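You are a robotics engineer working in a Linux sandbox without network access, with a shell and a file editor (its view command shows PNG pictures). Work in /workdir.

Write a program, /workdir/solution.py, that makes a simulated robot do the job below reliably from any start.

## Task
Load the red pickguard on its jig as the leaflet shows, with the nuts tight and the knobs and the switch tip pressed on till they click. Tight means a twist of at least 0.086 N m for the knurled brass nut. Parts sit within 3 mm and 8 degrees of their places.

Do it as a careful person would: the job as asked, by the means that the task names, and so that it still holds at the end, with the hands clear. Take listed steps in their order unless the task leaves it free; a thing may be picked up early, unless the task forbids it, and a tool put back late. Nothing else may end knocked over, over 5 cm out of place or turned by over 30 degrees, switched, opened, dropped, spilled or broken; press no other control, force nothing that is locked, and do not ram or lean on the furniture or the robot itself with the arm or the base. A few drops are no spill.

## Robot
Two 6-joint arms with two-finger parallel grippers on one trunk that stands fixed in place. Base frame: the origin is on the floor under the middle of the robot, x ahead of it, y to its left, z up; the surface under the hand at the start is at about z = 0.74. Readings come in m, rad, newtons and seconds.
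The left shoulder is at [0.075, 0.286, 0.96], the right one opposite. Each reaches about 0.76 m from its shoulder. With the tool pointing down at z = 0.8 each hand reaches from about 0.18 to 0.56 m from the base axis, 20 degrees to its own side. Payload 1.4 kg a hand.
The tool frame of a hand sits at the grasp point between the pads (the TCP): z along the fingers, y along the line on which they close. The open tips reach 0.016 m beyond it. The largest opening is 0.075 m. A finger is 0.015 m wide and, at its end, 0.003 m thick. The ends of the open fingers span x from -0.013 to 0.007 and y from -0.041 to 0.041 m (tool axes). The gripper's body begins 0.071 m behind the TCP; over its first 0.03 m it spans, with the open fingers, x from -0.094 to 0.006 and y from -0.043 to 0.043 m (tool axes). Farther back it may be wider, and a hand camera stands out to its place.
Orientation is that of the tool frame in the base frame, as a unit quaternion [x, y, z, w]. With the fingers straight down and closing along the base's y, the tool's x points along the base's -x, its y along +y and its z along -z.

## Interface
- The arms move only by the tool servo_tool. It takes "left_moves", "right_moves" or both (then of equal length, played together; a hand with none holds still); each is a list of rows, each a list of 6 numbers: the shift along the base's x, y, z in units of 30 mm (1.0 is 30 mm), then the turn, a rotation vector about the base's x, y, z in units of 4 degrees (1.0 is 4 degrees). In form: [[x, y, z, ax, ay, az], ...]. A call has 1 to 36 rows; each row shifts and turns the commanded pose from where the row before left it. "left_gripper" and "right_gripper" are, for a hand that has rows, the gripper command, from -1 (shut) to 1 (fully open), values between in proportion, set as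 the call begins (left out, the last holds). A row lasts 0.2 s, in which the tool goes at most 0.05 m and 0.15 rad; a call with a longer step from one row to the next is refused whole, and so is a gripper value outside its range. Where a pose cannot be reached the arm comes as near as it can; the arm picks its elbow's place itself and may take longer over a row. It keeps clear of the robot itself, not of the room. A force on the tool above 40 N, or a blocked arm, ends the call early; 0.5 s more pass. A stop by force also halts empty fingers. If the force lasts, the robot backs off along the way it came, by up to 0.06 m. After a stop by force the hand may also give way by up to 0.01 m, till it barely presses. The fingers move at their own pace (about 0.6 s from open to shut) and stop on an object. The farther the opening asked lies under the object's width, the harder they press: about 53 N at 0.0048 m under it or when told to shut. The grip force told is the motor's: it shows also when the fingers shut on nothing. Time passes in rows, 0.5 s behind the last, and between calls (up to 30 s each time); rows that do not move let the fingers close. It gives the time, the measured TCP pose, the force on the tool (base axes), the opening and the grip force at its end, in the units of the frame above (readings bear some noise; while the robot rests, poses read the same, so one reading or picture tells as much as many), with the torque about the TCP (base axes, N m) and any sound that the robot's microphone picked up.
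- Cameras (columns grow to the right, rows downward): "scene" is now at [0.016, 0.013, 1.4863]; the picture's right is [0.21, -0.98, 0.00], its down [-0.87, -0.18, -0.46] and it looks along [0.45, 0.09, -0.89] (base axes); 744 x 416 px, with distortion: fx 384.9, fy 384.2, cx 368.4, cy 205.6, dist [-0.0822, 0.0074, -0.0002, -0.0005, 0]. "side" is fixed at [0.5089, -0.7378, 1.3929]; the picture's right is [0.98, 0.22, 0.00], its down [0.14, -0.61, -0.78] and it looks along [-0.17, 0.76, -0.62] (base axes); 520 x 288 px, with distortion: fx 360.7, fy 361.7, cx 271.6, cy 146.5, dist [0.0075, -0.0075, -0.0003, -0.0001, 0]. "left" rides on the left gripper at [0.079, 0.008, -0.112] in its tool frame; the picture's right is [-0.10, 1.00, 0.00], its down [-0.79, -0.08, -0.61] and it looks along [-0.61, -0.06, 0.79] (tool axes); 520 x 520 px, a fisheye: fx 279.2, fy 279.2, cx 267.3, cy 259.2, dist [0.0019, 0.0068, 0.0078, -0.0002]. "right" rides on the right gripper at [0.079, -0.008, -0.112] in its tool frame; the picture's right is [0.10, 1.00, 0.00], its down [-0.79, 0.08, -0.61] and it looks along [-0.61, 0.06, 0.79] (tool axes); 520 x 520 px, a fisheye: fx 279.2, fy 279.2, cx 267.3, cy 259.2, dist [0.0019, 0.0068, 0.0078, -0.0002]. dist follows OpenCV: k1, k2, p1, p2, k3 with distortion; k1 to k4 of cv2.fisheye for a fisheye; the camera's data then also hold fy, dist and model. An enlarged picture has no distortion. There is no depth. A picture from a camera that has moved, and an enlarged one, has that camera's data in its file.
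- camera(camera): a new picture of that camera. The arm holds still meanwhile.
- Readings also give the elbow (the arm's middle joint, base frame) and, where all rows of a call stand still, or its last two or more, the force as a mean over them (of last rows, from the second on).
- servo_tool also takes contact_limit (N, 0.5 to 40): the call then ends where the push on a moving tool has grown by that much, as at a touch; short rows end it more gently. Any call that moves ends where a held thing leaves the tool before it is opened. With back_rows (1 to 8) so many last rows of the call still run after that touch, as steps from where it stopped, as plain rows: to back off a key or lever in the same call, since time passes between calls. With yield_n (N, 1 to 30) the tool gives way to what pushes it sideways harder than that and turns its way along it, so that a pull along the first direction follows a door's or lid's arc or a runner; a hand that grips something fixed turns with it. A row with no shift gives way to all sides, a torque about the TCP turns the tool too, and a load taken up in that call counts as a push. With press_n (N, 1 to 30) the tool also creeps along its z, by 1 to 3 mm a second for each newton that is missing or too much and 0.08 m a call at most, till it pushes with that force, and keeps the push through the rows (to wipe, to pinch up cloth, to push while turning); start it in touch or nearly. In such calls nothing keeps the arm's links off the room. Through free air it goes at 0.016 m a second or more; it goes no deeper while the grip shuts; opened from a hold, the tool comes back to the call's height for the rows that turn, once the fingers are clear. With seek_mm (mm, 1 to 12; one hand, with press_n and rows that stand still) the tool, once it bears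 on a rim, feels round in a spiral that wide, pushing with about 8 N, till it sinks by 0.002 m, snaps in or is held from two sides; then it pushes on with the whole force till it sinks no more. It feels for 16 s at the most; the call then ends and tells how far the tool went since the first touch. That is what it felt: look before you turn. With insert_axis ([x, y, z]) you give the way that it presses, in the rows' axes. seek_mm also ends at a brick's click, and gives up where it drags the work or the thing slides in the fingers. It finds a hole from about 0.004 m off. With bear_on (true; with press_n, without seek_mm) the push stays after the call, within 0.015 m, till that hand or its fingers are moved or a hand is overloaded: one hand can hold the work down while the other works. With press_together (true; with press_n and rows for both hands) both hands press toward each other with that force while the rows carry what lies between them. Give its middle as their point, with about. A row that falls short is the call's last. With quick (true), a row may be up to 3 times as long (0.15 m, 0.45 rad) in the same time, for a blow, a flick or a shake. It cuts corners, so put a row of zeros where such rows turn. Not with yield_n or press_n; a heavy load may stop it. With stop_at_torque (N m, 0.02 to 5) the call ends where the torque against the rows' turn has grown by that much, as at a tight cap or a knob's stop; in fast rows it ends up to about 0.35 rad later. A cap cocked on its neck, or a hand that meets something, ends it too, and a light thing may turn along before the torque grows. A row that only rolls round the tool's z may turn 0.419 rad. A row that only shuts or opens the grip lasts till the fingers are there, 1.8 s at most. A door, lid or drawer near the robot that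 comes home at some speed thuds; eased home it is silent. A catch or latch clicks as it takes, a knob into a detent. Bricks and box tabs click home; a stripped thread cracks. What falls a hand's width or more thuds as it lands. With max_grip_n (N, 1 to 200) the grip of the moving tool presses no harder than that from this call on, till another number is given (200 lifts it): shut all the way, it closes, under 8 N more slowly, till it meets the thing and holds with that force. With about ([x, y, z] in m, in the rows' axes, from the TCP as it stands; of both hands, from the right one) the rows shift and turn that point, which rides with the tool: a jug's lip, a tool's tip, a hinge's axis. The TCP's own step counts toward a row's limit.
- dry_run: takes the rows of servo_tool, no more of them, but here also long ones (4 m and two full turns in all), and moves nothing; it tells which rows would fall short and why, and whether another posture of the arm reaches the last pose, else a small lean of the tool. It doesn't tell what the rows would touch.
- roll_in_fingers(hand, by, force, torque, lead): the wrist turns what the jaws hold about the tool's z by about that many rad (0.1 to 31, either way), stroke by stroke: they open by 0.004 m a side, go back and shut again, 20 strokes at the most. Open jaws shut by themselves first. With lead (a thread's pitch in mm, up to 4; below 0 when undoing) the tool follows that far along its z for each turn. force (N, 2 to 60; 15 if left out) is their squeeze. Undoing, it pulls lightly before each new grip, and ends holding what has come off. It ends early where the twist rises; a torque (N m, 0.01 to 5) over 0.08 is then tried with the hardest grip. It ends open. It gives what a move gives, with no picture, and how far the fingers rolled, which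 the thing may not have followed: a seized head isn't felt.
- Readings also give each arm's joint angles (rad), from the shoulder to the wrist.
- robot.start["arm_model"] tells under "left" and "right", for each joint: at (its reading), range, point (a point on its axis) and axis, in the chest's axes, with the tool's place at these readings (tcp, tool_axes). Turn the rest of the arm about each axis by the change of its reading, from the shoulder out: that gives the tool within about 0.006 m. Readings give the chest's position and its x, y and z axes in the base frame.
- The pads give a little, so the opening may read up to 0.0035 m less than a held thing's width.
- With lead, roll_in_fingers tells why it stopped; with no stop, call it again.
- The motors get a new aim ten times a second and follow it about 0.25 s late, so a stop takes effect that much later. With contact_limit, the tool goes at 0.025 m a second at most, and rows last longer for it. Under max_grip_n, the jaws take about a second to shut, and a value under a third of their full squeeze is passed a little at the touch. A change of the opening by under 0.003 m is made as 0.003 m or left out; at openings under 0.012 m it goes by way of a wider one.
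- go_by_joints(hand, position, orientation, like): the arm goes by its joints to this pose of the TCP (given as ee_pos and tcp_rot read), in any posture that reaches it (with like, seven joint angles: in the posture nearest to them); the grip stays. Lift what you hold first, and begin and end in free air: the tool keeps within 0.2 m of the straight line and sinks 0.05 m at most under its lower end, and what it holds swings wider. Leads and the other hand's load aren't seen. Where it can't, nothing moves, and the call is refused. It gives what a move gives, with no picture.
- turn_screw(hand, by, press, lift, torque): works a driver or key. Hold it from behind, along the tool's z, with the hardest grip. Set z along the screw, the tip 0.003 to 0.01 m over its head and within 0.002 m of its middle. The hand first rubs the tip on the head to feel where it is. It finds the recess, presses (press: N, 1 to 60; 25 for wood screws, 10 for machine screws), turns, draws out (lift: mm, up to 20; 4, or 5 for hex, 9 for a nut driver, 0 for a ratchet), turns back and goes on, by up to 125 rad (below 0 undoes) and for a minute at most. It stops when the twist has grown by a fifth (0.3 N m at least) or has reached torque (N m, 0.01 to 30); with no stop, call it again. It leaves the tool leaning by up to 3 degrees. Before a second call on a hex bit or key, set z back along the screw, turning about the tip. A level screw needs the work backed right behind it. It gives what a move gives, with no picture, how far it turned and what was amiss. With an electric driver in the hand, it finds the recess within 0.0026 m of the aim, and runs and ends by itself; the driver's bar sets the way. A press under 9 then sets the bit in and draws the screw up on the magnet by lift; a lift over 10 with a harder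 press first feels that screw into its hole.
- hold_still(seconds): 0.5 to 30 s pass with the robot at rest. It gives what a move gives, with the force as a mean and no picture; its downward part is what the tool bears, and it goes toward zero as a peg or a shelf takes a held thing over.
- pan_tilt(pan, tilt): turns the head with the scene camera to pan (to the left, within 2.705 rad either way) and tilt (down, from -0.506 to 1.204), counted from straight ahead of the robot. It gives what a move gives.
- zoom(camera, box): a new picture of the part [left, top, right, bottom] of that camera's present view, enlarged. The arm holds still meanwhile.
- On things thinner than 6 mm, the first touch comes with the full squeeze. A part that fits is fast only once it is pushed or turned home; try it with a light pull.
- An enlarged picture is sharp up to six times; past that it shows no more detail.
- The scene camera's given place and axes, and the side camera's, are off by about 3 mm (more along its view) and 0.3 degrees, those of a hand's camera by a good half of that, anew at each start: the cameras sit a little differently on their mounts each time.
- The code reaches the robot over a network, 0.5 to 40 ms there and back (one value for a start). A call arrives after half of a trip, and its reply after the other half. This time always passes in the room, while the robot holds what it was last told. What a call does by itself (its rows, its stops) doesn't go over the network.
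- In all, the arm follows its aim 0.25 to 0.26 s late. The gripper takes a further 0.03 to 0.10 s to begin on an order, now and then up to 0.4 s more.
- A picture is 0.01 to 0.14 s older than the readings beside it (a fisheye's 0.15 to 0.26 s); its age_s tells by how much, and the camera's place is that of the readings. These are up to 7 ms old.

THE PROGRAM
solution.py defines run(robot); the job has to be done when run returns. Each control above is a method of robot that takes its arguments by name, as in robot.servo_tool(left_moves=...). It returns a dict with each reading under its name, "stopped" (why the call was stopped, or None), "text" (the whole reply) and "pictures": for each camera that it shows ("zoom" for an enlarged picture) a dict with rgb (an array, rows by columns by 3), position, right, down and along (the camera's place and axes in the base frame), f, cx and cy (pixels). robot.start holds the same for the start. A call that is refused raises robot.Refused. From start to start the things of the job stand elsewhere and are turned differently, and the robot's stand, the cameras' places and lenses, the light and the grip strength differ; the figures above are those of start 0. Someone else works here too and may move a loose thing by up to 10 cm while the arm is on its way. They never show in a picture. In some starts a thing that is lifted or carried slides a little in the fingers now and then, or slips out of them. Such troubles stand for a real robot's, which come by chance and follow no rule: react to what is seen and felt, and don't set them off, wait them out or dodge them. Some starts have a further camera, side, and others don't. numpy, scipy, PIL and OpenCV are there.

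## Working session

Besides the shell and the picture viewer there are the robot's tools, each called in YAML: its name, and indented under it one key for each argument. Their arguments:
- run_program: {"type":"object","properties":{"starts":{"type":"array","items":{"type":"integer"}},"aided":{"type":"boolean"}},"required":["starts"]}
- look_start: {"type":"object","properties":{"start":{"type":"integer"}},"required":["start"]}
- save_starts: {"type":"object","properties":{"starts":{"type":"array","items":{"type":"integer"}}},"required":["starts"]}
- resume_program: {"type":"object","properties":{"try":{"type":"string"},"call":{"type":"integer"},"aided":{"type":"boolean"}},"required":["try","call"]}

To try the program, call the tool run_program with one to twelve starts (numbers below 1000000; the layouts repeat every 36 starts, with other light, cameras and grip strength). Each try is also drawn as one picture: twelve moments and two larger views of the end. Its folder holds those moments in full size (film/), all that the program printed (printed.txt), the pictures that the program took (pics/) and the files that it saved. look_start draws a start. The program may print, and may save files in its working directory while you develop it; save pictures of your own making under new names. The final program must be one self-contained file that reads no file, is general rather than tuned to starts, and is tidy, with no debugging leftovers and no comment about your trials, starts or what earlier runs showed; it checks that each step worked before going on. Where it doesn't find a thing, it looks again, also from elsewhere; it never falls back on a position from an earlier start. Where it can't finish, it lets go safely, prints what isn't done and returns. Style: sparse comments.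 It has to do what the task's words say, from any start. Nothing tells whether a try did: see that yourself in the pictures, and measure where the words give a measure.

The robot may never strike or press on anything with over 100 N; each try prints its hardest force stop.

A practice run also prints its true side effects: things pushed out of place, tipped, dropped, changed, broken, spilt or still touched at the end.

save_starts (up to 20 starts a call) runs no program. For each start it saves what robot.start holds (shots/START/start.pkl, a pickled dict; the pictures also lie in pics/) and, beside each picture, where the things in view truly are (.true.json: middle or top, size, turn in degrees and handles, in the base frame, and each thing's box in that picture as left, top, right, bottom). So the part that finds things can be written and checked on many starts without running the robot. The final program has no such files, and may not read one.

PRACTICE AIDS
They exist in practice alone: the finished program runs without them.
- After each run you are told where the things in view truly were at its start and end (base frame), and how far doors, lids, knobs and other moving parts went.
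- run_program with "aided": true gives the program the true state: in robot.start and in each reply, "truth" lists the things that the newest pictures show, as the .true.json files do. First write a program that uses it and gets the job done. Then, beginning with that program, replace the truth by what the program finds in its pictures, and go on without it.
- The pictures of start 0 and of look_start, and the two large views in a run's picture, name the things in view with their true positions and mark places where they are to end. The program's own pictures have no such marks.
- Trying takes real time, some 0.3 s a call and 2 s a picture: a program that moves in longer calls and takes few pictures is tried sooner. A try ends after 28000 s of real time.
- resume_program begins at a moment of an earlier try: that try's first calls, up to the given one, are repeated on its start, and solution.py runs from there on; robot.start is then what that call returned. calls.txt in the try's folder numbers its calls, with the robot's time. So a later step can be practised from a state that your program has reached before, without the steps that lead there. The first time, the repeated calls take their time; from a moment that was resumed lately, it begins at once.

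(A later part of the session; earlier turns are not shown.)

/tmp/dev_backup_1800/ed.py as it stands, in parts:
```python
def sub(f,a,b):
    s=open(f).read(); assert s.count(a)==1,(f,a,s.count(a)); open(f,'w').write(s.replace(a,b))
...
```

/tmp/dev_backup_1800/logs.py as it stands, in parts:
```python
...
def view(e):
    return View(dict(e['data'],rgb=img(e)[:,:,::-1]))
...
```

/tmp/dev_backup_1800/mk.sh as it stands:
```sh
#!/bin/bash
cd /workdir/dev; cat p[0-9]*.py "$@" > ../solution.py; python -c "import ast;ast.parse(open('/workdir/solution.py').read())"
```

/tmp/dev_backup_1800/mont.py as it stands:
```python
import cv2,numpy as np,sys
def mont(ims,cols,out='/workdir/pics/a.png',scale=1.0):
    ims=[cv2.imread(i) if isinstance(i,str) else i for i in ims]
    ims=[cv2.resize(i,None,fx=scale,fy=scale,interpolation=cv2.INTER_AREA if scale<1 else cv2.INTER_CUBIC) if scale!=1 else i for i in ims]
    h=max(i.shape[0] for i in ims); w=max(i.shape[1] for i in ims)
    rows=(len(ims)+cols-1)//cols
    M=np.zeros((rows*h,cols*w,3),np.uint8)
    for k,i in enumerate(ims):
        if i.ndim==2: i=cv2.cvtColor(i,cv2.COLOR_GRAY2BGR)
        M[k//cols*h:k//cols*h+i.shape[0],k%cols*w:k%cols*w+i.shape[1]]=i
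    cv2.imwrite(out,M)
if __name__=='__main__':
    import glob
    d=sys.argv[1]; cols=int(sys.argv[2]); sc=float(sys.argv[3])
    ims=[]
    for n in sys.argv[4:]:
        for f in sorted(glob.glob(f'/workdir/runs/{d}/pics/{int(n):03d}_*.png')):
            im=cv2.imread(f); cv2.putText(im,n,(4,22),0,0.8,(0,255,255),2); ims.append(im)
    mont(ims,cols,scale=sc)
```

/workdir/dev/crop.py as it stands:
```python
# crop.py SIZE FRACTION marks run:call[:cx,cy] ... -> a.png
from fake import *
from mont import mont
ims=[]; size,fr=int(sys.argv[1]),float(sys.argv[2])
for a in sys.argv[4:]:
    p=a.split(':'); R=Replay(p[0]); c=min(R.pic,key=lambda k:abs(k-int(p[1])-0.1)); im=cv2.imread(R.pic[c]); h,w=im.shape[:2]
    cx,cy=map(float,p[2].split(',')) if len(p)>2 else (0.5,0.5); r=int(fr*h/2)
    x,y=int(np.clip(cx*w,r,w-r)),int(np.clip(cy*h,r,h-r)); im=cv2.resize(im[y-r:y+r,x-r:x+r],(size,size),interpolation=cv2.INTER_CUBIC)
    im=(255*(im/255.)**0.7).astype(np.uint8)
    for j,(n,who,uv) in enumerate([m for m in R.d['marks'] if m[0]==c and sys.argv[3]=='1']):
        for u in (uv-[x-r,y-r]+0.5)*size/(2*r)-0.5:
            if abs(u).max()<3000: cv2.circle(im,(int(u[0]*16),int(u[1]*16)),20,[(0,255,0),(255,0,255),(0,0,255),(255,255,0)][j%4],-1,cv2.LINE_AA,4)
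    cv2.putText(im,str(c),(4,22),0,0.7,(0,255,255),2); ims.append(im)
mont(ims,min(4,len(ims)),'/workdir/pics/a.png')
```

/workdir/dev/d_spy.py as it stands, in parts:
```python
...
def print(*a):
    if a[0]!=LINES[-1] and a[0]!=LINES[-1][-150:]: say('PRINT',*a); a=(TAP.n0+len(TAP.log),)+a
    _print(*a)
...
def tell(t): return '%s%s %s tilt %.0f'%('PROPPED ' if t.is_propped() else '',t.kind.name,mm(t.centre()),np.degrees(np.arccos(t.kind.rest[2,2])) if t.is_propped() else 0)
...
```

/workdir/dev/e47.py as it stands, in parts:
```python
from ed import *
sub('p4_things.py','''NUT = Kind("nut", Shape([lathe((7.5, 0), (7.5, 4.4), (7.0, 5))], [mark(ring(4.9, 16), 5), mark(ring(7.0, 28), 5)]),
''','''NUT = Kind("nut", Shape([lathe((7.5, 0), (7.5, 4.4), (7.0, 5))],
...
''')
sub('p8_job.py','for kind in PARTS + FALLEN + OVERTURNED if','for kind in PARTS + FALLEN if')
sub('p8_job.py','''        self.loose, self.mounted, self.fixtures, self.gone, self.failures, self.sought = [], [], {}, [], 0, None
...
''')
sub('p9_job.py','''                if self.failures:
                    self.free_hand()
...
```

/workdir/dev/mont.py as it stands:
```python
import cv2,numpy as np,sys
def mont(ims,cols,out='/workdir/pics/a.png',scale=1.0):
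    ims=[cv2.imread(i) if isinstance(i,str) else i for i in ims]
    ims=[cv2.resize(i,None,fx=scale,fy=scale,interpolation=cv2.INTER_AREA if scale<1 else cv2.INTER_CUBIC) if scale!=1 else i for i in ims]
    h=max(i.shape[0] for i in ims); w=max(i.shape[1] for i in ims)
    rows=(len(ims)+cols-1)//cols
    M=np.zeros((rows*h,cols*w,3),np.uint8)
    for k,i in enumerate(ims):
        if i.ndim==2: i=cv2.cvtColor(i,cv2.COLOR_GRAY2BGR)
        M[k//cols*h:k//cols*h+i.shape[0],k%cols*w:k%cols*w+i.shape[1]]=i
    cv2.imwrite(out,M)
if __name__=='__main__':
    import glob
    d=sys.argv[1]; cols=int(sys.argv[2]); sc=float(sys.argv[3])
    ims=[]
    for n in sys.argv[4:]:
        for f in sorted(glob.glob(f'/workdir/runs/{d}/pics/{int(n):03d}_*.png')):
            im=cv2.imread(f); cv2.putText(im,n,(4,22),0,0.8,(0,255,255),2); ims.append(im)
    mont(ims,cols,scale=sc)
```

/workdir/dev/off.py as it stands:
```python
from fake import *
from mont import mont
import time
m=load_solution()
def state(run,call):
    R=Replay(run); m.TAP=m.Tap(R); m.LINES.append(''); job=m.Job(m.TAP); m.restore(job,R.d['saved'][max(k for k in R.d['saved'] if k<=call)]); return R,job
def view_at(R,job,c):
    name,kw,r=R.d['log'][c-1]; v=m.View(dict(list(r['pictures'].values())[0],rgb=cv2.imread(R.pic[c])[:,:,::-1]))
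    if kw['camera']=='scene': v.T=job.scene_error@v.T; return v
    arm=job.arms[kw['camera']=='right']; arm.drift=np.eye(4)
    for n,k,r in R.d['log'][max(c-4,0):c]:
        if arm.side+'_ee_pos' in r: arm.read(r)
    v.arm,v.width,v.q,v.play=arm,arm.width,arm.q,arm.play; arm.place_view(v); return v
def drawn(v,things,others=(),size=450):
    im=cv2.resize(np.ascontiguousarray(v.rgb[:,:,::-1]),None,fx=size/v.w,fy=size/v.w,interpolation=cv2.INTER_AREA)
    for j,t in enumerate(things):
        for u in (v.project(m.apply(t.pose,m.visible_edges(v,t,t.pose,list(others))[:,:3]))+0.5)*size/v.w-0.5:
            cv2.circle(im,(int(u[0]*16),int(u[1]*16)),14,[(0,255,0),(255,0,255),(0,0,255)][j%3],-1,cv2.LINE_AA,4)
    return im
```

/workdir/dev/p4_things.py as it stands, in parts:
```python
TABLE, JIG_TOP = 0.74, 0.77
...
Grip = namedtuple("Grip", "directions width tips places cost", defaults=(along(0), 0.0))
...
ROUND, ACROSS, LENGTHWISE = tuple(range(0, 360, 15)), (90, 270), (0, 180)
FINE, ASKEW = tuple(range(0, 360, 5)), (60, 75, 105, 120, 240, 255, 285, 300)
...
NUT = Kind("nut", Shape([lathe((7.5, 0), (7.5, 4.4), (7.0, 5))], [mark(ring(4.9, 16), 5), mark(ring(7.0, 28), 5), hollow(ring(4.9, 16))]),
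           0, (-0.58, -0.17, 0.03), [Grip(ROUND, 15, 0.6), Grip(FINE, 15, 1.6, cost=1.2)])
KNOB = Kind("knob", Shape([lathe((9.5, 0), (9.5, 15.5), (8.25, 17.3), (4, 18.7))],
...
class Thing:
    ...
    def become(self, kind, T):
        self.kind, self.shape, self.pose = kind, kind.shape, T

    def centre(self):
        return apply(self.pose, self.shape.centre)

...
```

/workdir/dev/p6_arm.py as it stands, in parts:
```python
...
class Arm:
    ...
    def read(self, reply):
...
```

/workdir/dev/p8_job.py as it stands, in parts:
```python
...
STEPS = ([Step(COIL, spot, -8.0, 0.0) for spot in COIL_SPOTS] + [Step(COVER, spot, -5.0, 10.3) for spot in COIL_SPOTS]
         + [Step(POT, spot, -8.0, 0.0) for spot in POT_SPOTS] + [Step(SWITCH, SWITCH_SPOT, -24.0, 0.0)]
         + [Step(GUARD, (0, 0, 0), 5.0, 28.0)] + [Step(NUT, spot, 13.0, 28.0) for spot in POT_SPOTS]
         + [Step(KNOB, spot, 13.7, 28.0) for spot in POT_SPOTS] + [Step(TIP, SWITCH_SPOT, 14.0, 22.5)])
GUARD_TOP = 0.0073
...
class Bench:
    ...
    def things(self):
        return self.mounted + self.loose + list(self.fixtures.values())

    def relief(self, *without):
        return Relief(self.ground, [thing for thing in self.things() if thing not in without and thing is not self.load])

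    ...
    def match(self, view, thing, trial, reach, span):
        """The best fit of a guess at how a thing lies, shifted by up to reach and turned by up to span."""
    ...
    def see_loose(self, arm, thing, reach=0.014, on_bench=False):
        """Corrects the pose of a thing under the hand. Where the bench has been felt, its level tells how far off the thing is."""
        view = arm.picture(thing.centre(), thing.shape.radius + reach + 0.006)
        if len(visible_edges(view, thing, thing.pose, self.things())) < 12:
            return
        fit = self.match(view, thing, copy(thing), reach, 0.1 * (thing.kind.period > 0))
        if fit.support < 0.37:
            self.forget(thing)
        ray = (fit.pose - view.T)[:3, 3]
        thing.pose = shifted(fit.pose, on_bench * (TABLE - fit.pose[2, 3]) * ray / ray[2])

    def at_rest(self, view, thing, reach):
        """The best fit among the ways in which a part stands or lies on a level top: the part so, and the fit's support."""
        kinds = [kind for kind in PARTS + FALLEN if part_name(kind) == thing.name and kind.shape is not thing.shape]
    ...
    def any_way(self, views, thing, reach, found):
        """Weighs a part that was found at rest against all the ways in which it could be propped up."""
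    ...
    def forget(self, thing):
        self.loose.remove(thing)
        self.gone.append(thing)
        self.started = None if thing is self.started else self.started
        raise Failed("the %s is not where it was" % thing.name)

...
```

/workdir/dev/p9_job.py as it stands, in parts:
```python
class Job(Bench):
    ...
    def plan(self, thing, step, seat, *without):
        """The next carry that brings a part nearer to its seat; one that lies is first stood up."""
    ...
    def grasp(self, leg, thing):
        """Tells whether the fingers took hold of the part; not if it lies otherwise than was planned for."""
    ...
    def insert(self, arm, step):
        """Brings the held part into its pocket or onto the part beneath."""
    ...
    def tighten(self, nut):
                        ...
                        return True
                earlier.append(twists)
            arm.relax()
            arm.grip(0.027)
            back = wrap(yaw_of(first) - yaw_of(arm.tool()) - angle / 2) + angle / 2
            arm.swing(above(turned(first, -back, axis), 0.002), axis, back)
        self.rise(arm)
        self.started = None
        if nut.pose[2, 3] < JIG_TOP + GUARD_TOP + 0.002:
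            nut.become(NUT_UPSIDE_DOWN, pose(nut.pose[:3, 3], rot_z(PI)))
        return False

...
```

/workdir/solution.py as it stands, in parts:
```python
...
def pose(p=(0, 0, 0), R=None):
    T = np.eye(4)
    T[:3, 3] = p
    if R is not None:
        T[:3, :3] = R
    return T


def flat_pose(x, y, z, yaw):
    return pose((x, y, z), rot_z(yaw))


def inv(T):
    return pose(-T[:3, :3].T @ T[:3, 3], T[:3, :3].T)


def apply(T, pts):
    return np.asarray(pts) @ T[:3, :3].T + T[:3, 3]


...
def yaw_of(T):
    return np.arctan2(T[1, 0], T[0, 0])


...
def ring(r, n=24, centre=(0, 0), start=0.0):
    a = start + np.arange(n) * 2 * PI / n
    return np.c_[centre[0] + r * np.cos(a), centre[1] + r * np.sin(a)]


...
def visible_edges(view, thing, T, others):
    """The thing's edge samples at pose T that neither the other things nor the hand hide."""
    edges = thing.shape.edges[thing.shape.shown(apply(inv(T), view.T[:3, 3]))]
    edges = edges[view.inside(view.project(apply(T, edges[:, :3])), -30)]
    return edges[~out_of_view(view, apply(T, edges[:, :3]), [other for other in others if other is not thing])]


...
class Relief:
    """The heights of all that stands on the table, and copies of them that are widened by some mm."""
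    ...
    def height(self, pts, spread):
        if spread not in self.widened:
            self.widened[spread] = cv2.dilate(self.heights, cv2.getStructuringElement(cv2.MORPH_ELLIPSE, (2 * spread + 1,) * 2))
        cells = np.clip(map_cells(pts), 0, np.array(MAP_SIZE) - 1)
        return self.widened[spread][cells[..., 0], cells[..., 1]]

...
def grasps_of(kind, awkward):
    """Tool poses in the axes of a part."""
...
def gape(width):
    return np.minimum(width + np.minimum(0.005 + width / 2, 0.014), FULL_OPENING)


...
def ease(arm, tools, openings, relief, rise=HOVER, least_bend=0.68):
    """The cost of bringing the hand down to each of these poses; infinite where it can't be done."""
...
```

```bash
cd /workdir/dev && grep "PICK\|FAILED\|SEATED\|inspect" ../runs/048_start90/trace.txt | awk '$1>1110' | cut -c1-100 | head -34; grep "bear\|SLID" ../runs/048_start92/trace.txt | awk '$1>1277 && $1<1320' | cut -c1-90; python crop.py 360 1.0 0 048_start113:128 048_start113:146 048_start92:1293 048_start97:1177 048_start97:1180 048_start97:1206 048_start90:1117 048_start90:1506
```

```text
1117 1619    inspect (6) nut [289.9, -139.9, 740.3] -0
1117 1619 PICK nut right [289.9, -139.9, 740.3] w 15.0 lean -0 final
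1522 2163 PICK nut left [306.2, 60.5, 779.5] w 15.0 lean -0 final
1957 2737 PICK lying lying nut right [305.9, 60.4, 777.7] w 15.0 lean -22 final
1989 2808    inspect (6) nut [317.1, -223.0, 740.7] -0
1989 2808 PICK nut right [317.1, -223.0, 740.7] w 15.0 lean -0 final
2384 3339 PICK nut right [306.1, 60.9, 779.4] w 15.0 lean -0 final
2789 3878 PICK nut right [306.1, 60.4, 779.9] w 15.0 lean -0 final
3194 4413 PICK nut right [306.2, 60.7, 779.5] w 15.0 lean -0 final
3202 4426 FAILED Failed('the fingers did not close on the nut') 
3222 4462    inspect (6) nut [306.5, 61.2, 784.3] -0
3222 4462 PICK nut left [306.5, 61.2, 784.3] w 15.0 lean -0 final
3231 4480 FAILED Failed('the fingers did not close on the nut') 
3250 4514    inspect (6) nut [305.7, 62.6, 780.0] -0
3250 4514 PICK nut right [305.7, 62.6, 780.0] w 15.0 lean -0 via [314.1, -214.8]
3276 4578    inspect (6) nut [313.7, -215.3, 740.3] 0
3276 4578 PICK nut right [313.7, -215.3, 740.3] w 15.0 lean -12 final
3645 5085 PICK nut left [306.1, 60.3, 779.5] w 15.0 lean -12 final
4064 5649 PICK lying lying nut right [306.0, 60.5, 777.8] w 15.0 lean -22 final
4088 5700    inspect (6) nut [319.5, -225.5, 740.4] -0
4088 5700 PICK nut right [319.5, -225.5, 740.4] w 15.0 lean -12 final
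4479 6223 PICK lying lying nut right [306.0, 60.2, 777.8] w 15.0 lean -22 final
4503 6279    inspect (6) nut [318.2, -223.4, 740.7] -0
4503 6279 PICK nut right [318.2, -223.4, 740.7] w 15.0 lean -12 final
4913 6824 PICK lying lying nut right [306.1, 60.4, 777.5] w 15.0 lean -22 final
4943 6875    inspect (6) nut [317.8, -222.5, 740.3] 0
4943 6875 PICK nut right [317.8, -222.5, 740.3] w 15.0 lean -12 final
5359 7416 PICK lying lying nut right [306.2, 60.6, 779.0] w 15.0 lean -22 final
5383 7463    inspect (6) nut [317.7, -227.1, 740.8] -0
5383 7463 PICK nut right [317.7, -227.1, 740.8] w 15.0 lean -12 final
5773 7983 PICK nut left [306.1, 60.4, 779.7] w 15.0 lean -12 final
6179 8542 PICK lying lying nut right [306.0, 60.5, 777.9] w 15.0 lean -22 final
6207 8592    inspect (6) nut [320.6, -222.7, 740.5] 0
6207 8592 FAILED Failed("the nut can't be brought to the jig") 
1286 1781    bear True 3.0 [313.9, 59.5, 742.6] [-0.5, 0.0, 2.3]
1287 1782    bear True 3.0 [312.0, 61.2, 742.2] [-1.8, -5.0, 8.0]
1288 1783    bear True 3.0 [310.4, 62.8, 741.8] [-1.1, -7.7, 9.0]
1289 1784    bear True 3.0 [309.9, 64.3, 742.1] [-1.6, -9.2, 11.0]
1293 1796    slide (16) SLID
1299 1828    bear True 3.0 [313.2, 59.4, 742.7] [-1.3, -2.2, 4.5]
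1300 1829    bear True 3.0 [311.8, 60.7, 742.1] [-1.8, -4.9, 6.6]
1301 1830    bear True 3.0 [310.4, 62.3, 741.9] [-1.3, -6.8, 8.3]
1302 1831    bear True 3.0 [309.7, 63.8, 741.9] [0.1, -8.1, 9.6]
1306 1843    slide (13) SLID
1312 1871    bear True 3.0 [313.6, 60.1, 742.4] [-2.0, -1.8, 3.6]
1313 1872    bear True 3.0 [311.8, 61.6, 742.3] [-2.0, -3.8, 5.5]
1314 1873    bear True 3.0 [309.9, 63.5, 742.0] [-1.5, -6.9, 8.5]
1318 1884    slide (12) SLID
```

View /workdir/pics/a.png

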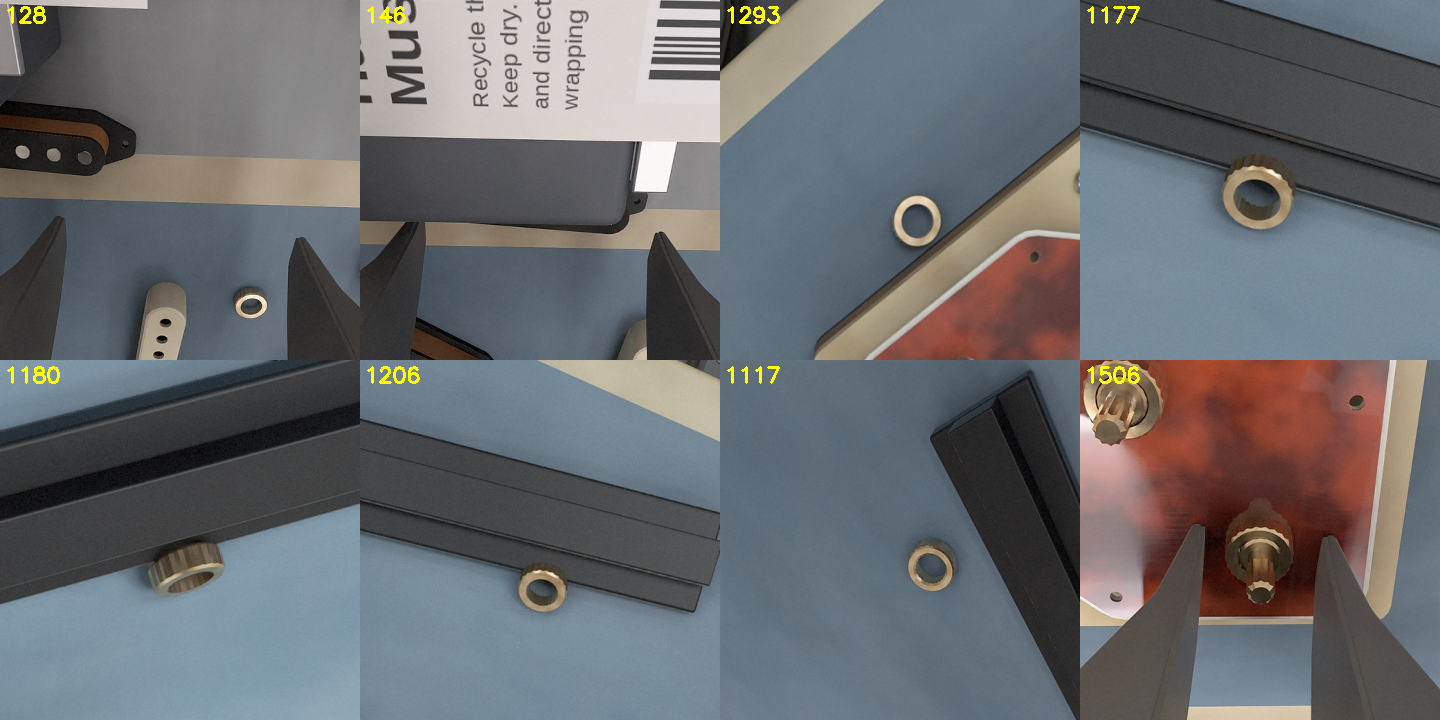

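```bash
cd /workdir/dev && python - <<'E'
from ed import *
sub('p8_job.py','''        if len(visible_edges(view, thing, thing.pose, self.things())) < 12:
            return
        fit = self.match(view, thing, copy(thing), reach, 0.1 * (thing.kind.period > 0))
        if fit.support < 0.37:
            self.forget(thing)
''','''        if len(visible_edges(view, thing, thing.pose, self.things())) < 12:
            return
        fit = self.match(view, thing, copy(thing), reach, 0.1 * (thing.kind.period > 0))
        if fit.support < 0.37:
            # After a failure it has just been seen from above, and a neighbour's box may hide it from here.
            sight = np.linspace(view.T[:3, 3], thing.centre(), 40)[:-4]
            if self.failures and (Relief(self.ground, []).height(sight, 8) > sight[:, 2]).any():
                return
            self.forget(thing)
''')
sub('p4_things.py','[Grip(ROUND, 15, 0.6), Grip(FINE, 15, 1.6, cost=1.2)])','[Grip(ROUND, 15, 0.6), Grip(FINE, 15, 1.6, cost=1.2), Grip(FINE, 15, 0.6, ring(3, 4), 1.6)])')
sub('p9_job.py','''        if nut.pose[2, 3] < JIG_TOP + GUARD_TOP + 0.002:
            nut.become''','''        if nut.pose[2, 3] < JIG_TOP + GUARD_TOP + 0.004:
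            nut.become''')
E
./mk.sh d_log.py d_spy.py d_main.py; cp ../solution.py /tmp/h.py; cat > t96.py <<'E'
from off import *
import numpy as np,sys,time
def seat_of(job):
    step=m.STEPS[len(job.mounted)-1]; return step,job.jig.pose@m.flat_pose(step.spot[0]*m.MM,step.spot[1]*m.MM,step.seat*m.MM,np.radians(step.spot[2]))
def show(leg,t0): print('  leg',leg and (leg.arm.side,round(leg.cost,2),leg.final,round(leg.width,4),np.round(leg.grasp[:3,3]*1000,1),np.round(leg.grasp[2,:3],2)),'%.0fs'%(time.time()-t0),flush=True)
if sys.argv[1]=='a':
    R,job=state('048_start113',139); t=min((t for t in job.loose if t.name=='coil'),key=lambda t:t.pose[1,3]); job.failures=1
    v=view_at(R,job,146); sight=np.linspace(v.T[:3,3],t.centre(),40)[:-4]; print('113 screened',(m.Relief(job.ground,[]).height(sight,8)>sight[:,2]).sum())
    R,job=state('048_start92',1277); step,seat=seat_of(job)
    for t in job.loose:
        if t.name=='nut':
            for p in (t.pose[:2,3].copy(),[0.3171,0.0768],[0.3178,0.055]):
                t.pose=m.flat_pose(*p,0.74,m.yaw_of(t.pose)); print('92',m.tell(t),job.jig.pose[:2,3]); t0=time.time(); show(job.plan(t,step,seat),t0)
else:
    R,job=state('048_start97',1174); step,seat=seat_of(job); t=[t for t in job.loose if t.name=='nut'][0]
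    va,vb=view_at(R,job,1177),view_at(R,job,1180); print('views',va.T[:3,2],vb.T[:3,2])
    f,s=job.at_rest(va,t,0.014); f,s=job.any_way([va,vb],t,0.014,f); t.become(f.kind,f.pose); print(m.tell(t),s,len(t.kind.grips))
    bar=job.fixtures['bar']; print('in bar',m.apply(m.inv(bar.pose),t.centre()),m.yaw_of(bar.pose),bar.pose[:3,3],'top',m.apply(t.pose,t.shape.corners)[:,2].max())
    g=m.grasps_of(t.kind,True); T=t.pose@g.poses; rel=job.relief(t)
    room=rel.room(T,m.gape(g.widths)); print('room>0',(room>-0.0005).sum(),'of',len(room),'max',room.max())
    for arm in job.arms: print(arm.side,np.isfinite(m.ease(arm,T,m.gape(g.widths),rel)).sum())
    t0=time.time(); show(job.plan(t,step,seat),t0)
E
(timeout 120 python t96.py a > /tmp/a.txt 2>&1 & timeout 120 python t96.py b > /tmp/b.txt 2>&1; wait); cat /tmp/a.txt /tmp/b.txt | cut -c1-200; ./mk.sh
```

```text
113 screened 19
92 nut [316.3, 77.6, 742.5] tilt 0 [0.5 0.1]
  leg ('right', np.float64(1.7), True, np.float64(0.015), array([-5.7,  0.2, 16.9]), array([ 0.2,  0. , -1. ])) 4s
92 nut [317.1, 76.8, 742.5] tilt 0 [0.5 0.1]
  leg ('right', np.float64(1.66), True, np.float64(0.015), array([-3.7,  0.1, 16.6]), array([ 0.,  0., -1.])) 3s
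92 nut [317.8, 55.0, 742.5] tilt 0 [0.5 0.1]
  leg None 1s
views [ 0.3  0.1 -0.9] [ 0.8  0.2 -0.6]
PROPPED nut [278.9, -242.6, 748.1] tilt 39 0.6056042275696658 98
in bar [ 0. -0.  0.] 1.6569530161192605 [ 0.3 -0.3  0.7] top 0.7545855736797678
room>0 7 of 1176 max 0.0005370418264040167
left 0
right 0
  leg None 0s
```

```bash
cd /workdir/dev && ls && cat mk.sh && wc -l /workdir/solution.py && ls ../runs | tail -15
```

```text
arm.pkl
armfit.py
armfit2.py
ba.pkl
ba_all.pkl
ba_all.py
ba_guard.py
ba_jig.py
ba_part.py
bak
calviews.pkl
crop.py
d_log.py
d_main.py
d_spy.py
d_sw.py
d_truth.py
d_x1.py
d_x10.py
d_x2.py
d_x3.py
d_x4.py
d_x5.py
d_x6.py
d_x7.py
d_x8.py
d_x9.py
det.pkl
e1.py
e2.py
e3.py
e4.py
e40.py
e41.py
e42.py
e43.py
e44.py
e45.py
e46.py
e47.py
e_drop.py
e_guard.py
e_low.py
e_near.py
ed.py
edit40.py
ev.sh
fake.py
fg.py
fing.py
fingerfit.pkl
guardviews.pkl
harvest.py
hv.py
ins.sh
jt.py
kin0.py
last.py
lay
lever.pkl
lf.py
lib.py
lib.sh
logs.py
med.pkl
mk.sh
mont.py
moves.pkl
off.py
old
old038.py
p0_kin.py
p1_cam.py
p2_shape.py
p3_fit.py
p4_things.py
p5_find.py
p5_g_detect.py
p6_arm.py
p7_plan.py
p8_job.py
p9_job.py
p9z_run.py
res.py
sight.pkl
smoke.py
snap.py
st1.py
st2.py
st3.py
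st4.py
st5.py
sv.py
t1.py
t10.py
t11.py
t2.py
t20.py
t21.py
t22.py
t23.py
t24.py
t25.py
t26.py
t27.py
t28.py
t29.py
t3.py
t30.py
t31.py
t32.py
t33.py
t34.py
t35.py
t4.py
t40.py
t41.py
t42.py
t43.py
t44.py
t45.py
t46.py
t47.py
t48.py
t49.py
t5.py
t50.py
t51.py
t52.py
t53.py
t54.py
t55.py
t56.py
t57.py
t58.py
t59.py
t6.py
t60.py
t61.py
t62.py
t63.py
t64.py
t65.py
t66.py
t67.py
t67b.py
t68.py
t69.py
t7.py
t70.py
t71.py
t72.py
t73.py
t74.py
t75.py
t76.py
t77.py
t78.py
t79.py
t8.py
t80.py
t81.py
t82.py
t83.py
t84.py
t85.py
t86.py
t87.py
t88.py
t89.py
t9.py
t90.py
t91.py
t92.py
t93.py
t94.py
t95.py
t96.py
t_kin.py
tip.sh
tr.sh
x1.py
x2.py
x3.py
x4.py
x5.py
x6.py
x7.py
x8.py
x_base.py
#!/bin/bash
cd /workdir/dev; cat p[0-9]*.py "$@" > ../solution.py
[ $# -gt 0 ] && sed -i 's/^                return thing$/                thing.merit = merit; return thing/' ../solution.py
python -c "import ast;ast.parse(open('/workdir/solution.py').read())"
2554 /workdir/solution.py
047_start55
047_start58
047_start59
048_start111
048_start112
048_start113
048_start114
048_start90
048_start91
048_start92
048_start93
048_start94
048_start95
048_start96
048_start97
```

```bash
cd /workdir/runs; nproc; for s in 90 91 92 93 94 95 96 97 111 112 113 114; do d=048_start$s; f=$(ls -tr $d/pics 2>/dev/null | head -1); echo "$s first=$(stat -c %y $d/pics/$f | cut -c12-19) printed=$(stat -c %y $d/printed.txt | cut -c12-19) calls=$(wc -l < $d/calls.txt) pics=$(ls $d/pics | grep -c png) last=$(tail -1 $d/calls.txt | cut -c1-60)"; done; ls 048_start91 | head -20; cat ../dev/d_main.py | head -60; cat ../dev/p9z_run.py
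```

```text
2
90 first=00:00:00 printed=10:49:30 calls=7691 pics=538 last=7691 10549.5 s servo_tool
91 first=00:00:00 printed=06:06:44 calls=2242 pics=339 last=2242 2914.8 s servo_tool
92 first=00:00:00 printed=07:28:05 calls=2538 pics=463 last=2538 6113.6 s servo_tool
93 first=00:00:00 printed=05:47:41 calls=1482 pics=240 last=1482 1995.0 s servo_tool
94 first=00:00:00 printed=05:55:59 calls=1541 pics=235 last=1541 2271.7 s servo_tool
95 first=00:00:00 printed=05:54:33 calls=1689 pics=214 last=1689 2232.4 s servo_tool
96 first=00:00:00 printed=05:55:46 calls=1667 pics=238 last=1667 2260.9 s servo_tool
97 first=00:00:00 printed=06:03:38 calls=1416 pics=308 last=1416 2402.8 s servo_tool
111 first=00:00:00 printed=05:49:00 calls=1498 pics=210 last=1498 2014.0 s servo_tool
112 first=00:00:00 printed=05:52:55 calls=1501 pics=218 last=1501 2017.0 s servo_tool
113 first=00:00:00 printed=05:18:18 calls=254 pics=107 last=254 578.3 s servo_tool
114 first=00:00:00 printed=05:55:05 calls=1665 pics=248 last=1665 2215.2 s servo_tool
calls.txt
film
film.png
log.pkl
pics
printed.txt
solution.py
trace.txt
_run=run
def run(robot): harness(robot,_run)


def run(robot):
    job = Job(robot)
    try:
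        job.work()
        print("Done: the pickguard is loaded.")
    except Exception as failure:
        print("Stopped:", failure)
        job.withdraw()
        print("Not done:", ", ".join(step.kind.name for step in STEPS[max(len(job.mounted) - 1, 0):]) or "parking the arm")
```

```bash
cd /workdir/runs; tail -25 048_start91/printed.txt | cut -c1-200; cat ../dev/d_log.py | head -70
```

```text
987 Trouble: the pot does not go into its place
1672 Trouble: the fingers did not close on the nut
1942 Trouble: the right arm was stopped on its way
2242 Done: the pickguard is loaded.
2242 2915 real 3868 cpu 236


# ---- development harness ----
import pickle, time, traceback, functools, os
np.set_printoptions(precision=1, suppress=True, linewidth=220)
class Tap:
    def __init__(s, robot):
        s._r = robot; s.start = robot.start; s.Refused = robot.Refused; s.log = []; s.t = 0; s.truth = robot.start.get('truth'); s.n0 = 0
    def __getattr__(s, name):
        def call(**kw):
            r = getattr(s._r, name)(**kw); s.t = r.get('time', s.t); s.truth = r.get('truth') or s.truth
            d = {k: v for k, v in r.items() if k not in ('pictures', 'truth')}
            d['pictures'] = {c: {k: v for k, v in p.items() if k != 'rgb'} for c, p in r.get('pictures', {}).items()}
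            s.log.append((name, kw, d))
            odd = [l for l in r.get('text', '').split('\n') if not l.startswith(('left_', 'right_', 'time', 'chest', 'head', 'left joints', 'right joints', 'stops so far'))]
            if odd and name not in ('zoom', 'camera', 'dry_run'): say('!', name, ' | '.join(odd)[:330])
            return r
        return call
TAP = None; LINES = []; MARKS = []; SAVED = {}
def say(*a):
    LINES.append('%d %.0f ' % (TAP.n0 + len(TAP.log), TAP.t) + ' '.join(str(x) for x in a))
def mm(v): return (np.asarray(v) * 1000).round(1).tolist()
def dd(A, B): d = np.r_[B[:3, 3] - A[:3, 3], rotvec(B[:3, :3] @ A[:3, :3].T)]; return '%s %s' % (mm(d[:3]), np.degrees(d[3:]).round(1).tolist())
_fit_pose = fit_pose
def fit_pose(views, edges, start, prior, *a, **k):
    f = _fit_pose(views, edges, start, prior, *a, **k)
    import sys; who = sys._getframe(1).f_code.co_name
    if who == 'fit_thing': who = sys._getframe(2).f_code.co_name
    if who in ('<listcomp>', '<genexpr>'): who = sys._getframe(3).f_code.co_name
    if who not in QUIET:
        say('   fit', who, 'sup %.2f n %d' % (f.support, f.count), dd(prior, f.pose))
        for v in views:
            if getattr(v, 'call', None): MARKS.append((v.call, who, v.project(apply(f.pose, edges(v, f.pose)[:, :3])).astype(np.float32)))
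    return f
QUIET = {'rate', 'fitted', 'find_any_way', 'support', 'find_guard', 'resume'}
_init = View.__init__
def _vinit(s, data):
    _init(s, data); s.call = len(TAP.log) if TAP and list(data.get('along')) != [0, 0, -1] else None
View.__init__ = _vinit
def spy(cls, name, text):
    f = getattr(cls, name)
    @functools.wraps(f)
    def g(s, *a, **k):
        n = len(TAP.log); r = f(s, *a, **k); say('  ', name, '(%d)' % (len(TAP.log) - n), text(s, r, *a, **k)); return r
    setattr(cls, name, g)
def snapshot(job):
    st = dict(job.__dict__); st.pop('robot'); st.pop('ground', None); st['wide'] = copy(job.wide); st['wide'].rgb = None; [st['wide'].__dict__.pop(k, 0) for k in ('tones', 'maps')]
    class P(pickle.Pickler):
        def persistent_id(s, o):
            if isinstance(o, Tap): return ('tap',)
            if isinstance(o, View): return ('view', dict(o.__dict__))
            if isinstance(o, Kind): return ('kind', o.name)
            if isinstance(o, Shape): return ('shape', [k.name for k in KINDS if k.shape is o][0])
            if isinstance(o, Arm) and not s.inner: return ('arm', o.side, {k: v for k, v in o.__dict__.items() if k not in ('robot', 'reply', 'first_view')})
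            if isinstance(o, Thing): return ('thing', id(o), o.kind.name, {k: v for k, v in o.__dict__.items() if k not in ('kind', 'shape')}, o.kind.rest if o.is_propped() else None)
    import io; b = io.BytesIO(); p = P(b); p.inner = False; st['ground'] = cv2.imencode('.png', np.clip((job.ground - 0.7) * 1e4, 0, 60000).astype(np.uint16))[1]; p.dump(st); SAVED[TAP.n0 + len(TAP.log)] = b.getvalue()
def restore(job, blob):
    import io; seen = {}
    class U(pickle.Unpickler):
        def persistent_load(s, p):
            K = {k.name: k for k in KINDS}
            if p[0] == 'tap': return TAP
            if p[0] == 'view': v = View.__new__(View); v.__dict__.update(p[1]); return v
            if p[0] == 'kind': return K[p[1]]
            if p[0] == 'shape': return K[p[1]].shape
            if p[0] == 'arm':
                if p[1] not in seen: a = seen[p[1]] = Arm(TAP, p[1]); a.__dict__.update(p[2])
                return seen[p[1]]
            if p[1] not in seen: t = seen[p[1]] = Thing(K[p[2]], None) if len(p) < 5 or p[4] is None else propped(K[p[2]], p[4]); t.__dict__.update(p[3])
            return seen[p[1]]
```

```bash
cd /workdir/runs; for r in 044 045 046 047 048; do echo "run $r n=$(ls -d ${r}_start* | wc -l)"; for d in ${r}_start*; do tail -1 $d/printed.txt | grep real | cut -c1-50; done | sort -n | head -6; done
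cd ../dev; python - <<'E'
import re,glob
for f in glob.glob('p[0-9]*.py'):
    s=open(f).read(); t=re.sub(r'\n{4,}','\n\n\n',s)
    if t!=s: open(f,'w').write(t); print('trimmed',f)
E
cat > d_cut.py <<'E'


import time as _time
class _Cut(BaseException):
    pass
class _Timed:
    def __init__(s, robot):
        s._r, s.start, s.Refused, s._end = robot, robot.start, robot.Refused, _time.time() + LIMIT
    def __getattr__(s, name):
        if _time.time() > s._end:
            raise _Cut()
        return getattr(s._r, name)
_run = run
def run(robot):
    try:
        _run(_Timed(robot))
    except _Cut:
        raise RuntimeError("cut off by the practice time limit")
E
grep -n "except" p*.py | grep -v "Trouble\|Refused" ; grep -n "robot\.\(start\|Refused\)" p*.py | head
```

```text
run 044 n=12
47 91 real 135 cpu 21
622 1252 real 1256 cpu 385
1272 2289 real 2588 cpu 778
1410 1993 real 2117 cpu 171
1428 2004 real 2021 cpu 148
1432 1992 real 2005 cpu 164
run 045 n=12
1216 1847 real 1864 cpu 290
1398 1989 real 2207 cpu 134
1403 1887 real 2054 cpu 133
1471 2039 real 2344 cpu 160
1480 2023 real 2363 cpu 128
1485 2054 real 2243 cpu 177
run 046 n=6
173 308 real 257 cpu 40
187 267 real 214 cpu 34
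189 284 real 244 cpu 36
227 352 real 260 cpu 36
257 350 real 282 cpu 35
271 422 real 331 cpu 49
run 047 n=4
187 266 real 251 cpu 24
194 285 real 275 cpu 27
222 373 real 355 cpu 42
235 328 real 306 cpu 28
run 048 n=12
254 578 real 970 cpu 183
1416 2403 real 3736 cpu 579
1482 1995 real 2783 cpu 142
1498 2014 real 2751 cpu 142
1501 2017 real 3093 cpu 163
1541 2272 real 3171 cpu 292
p8_job.py:60:            except Failed:
p8_job.py:291:            except Failed:
p9_job.py:201:        except Failed:
p9_job.py:520:            except Exception as failure:
p9z_run.py:8:    except Exception as failure:
p6_arm.py:35:        self.read(robot.start)
p6_arm.py:38:        self.first_view = View(robot.start["pictures"][side])
p6_arm.py:88:        except self.robot.Refused:
p9_job.py:542:            except (Failed, self.robot.Refused, ValueError) as failure:
```

```bash
cd /workdir/dev; sed -i 's/_time.time() + LIMIT/_time.time() + 3120/' d_cut.py; ./mk.sh && cp ../solution.py bak/final_clean.py && cat bak/final_clean.py d_cut.py > ../solution.py && python -c "
import sys,time; sys.path.insert(0,'/workdir'); import solution; print('ok', solution.run)
class R:
    start={}; Refused=Exception
    def foo(s): return 1
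t=solution._Timed(R()); print(t.foo()); t._end=0
try: t.foo()
except solution._Cut: print('cut ok')
"; sed -n 515,525p p9_job.py
```

```text
ok <function run at 0x7f112f4dc5e0>
1
cut ok

    def withdraw(self):
        for way_out in (self.free_hand, lambda: self.load and self.let_go(self.active), self.park):
            try:
                way_out()
            except Exception as failure:
                print("Trouble:", failure)

    def prepare(self):
        for arm in self.arms:
            arm.follow(eased(arm.q, PARKED[arm.side], arm.side))
```

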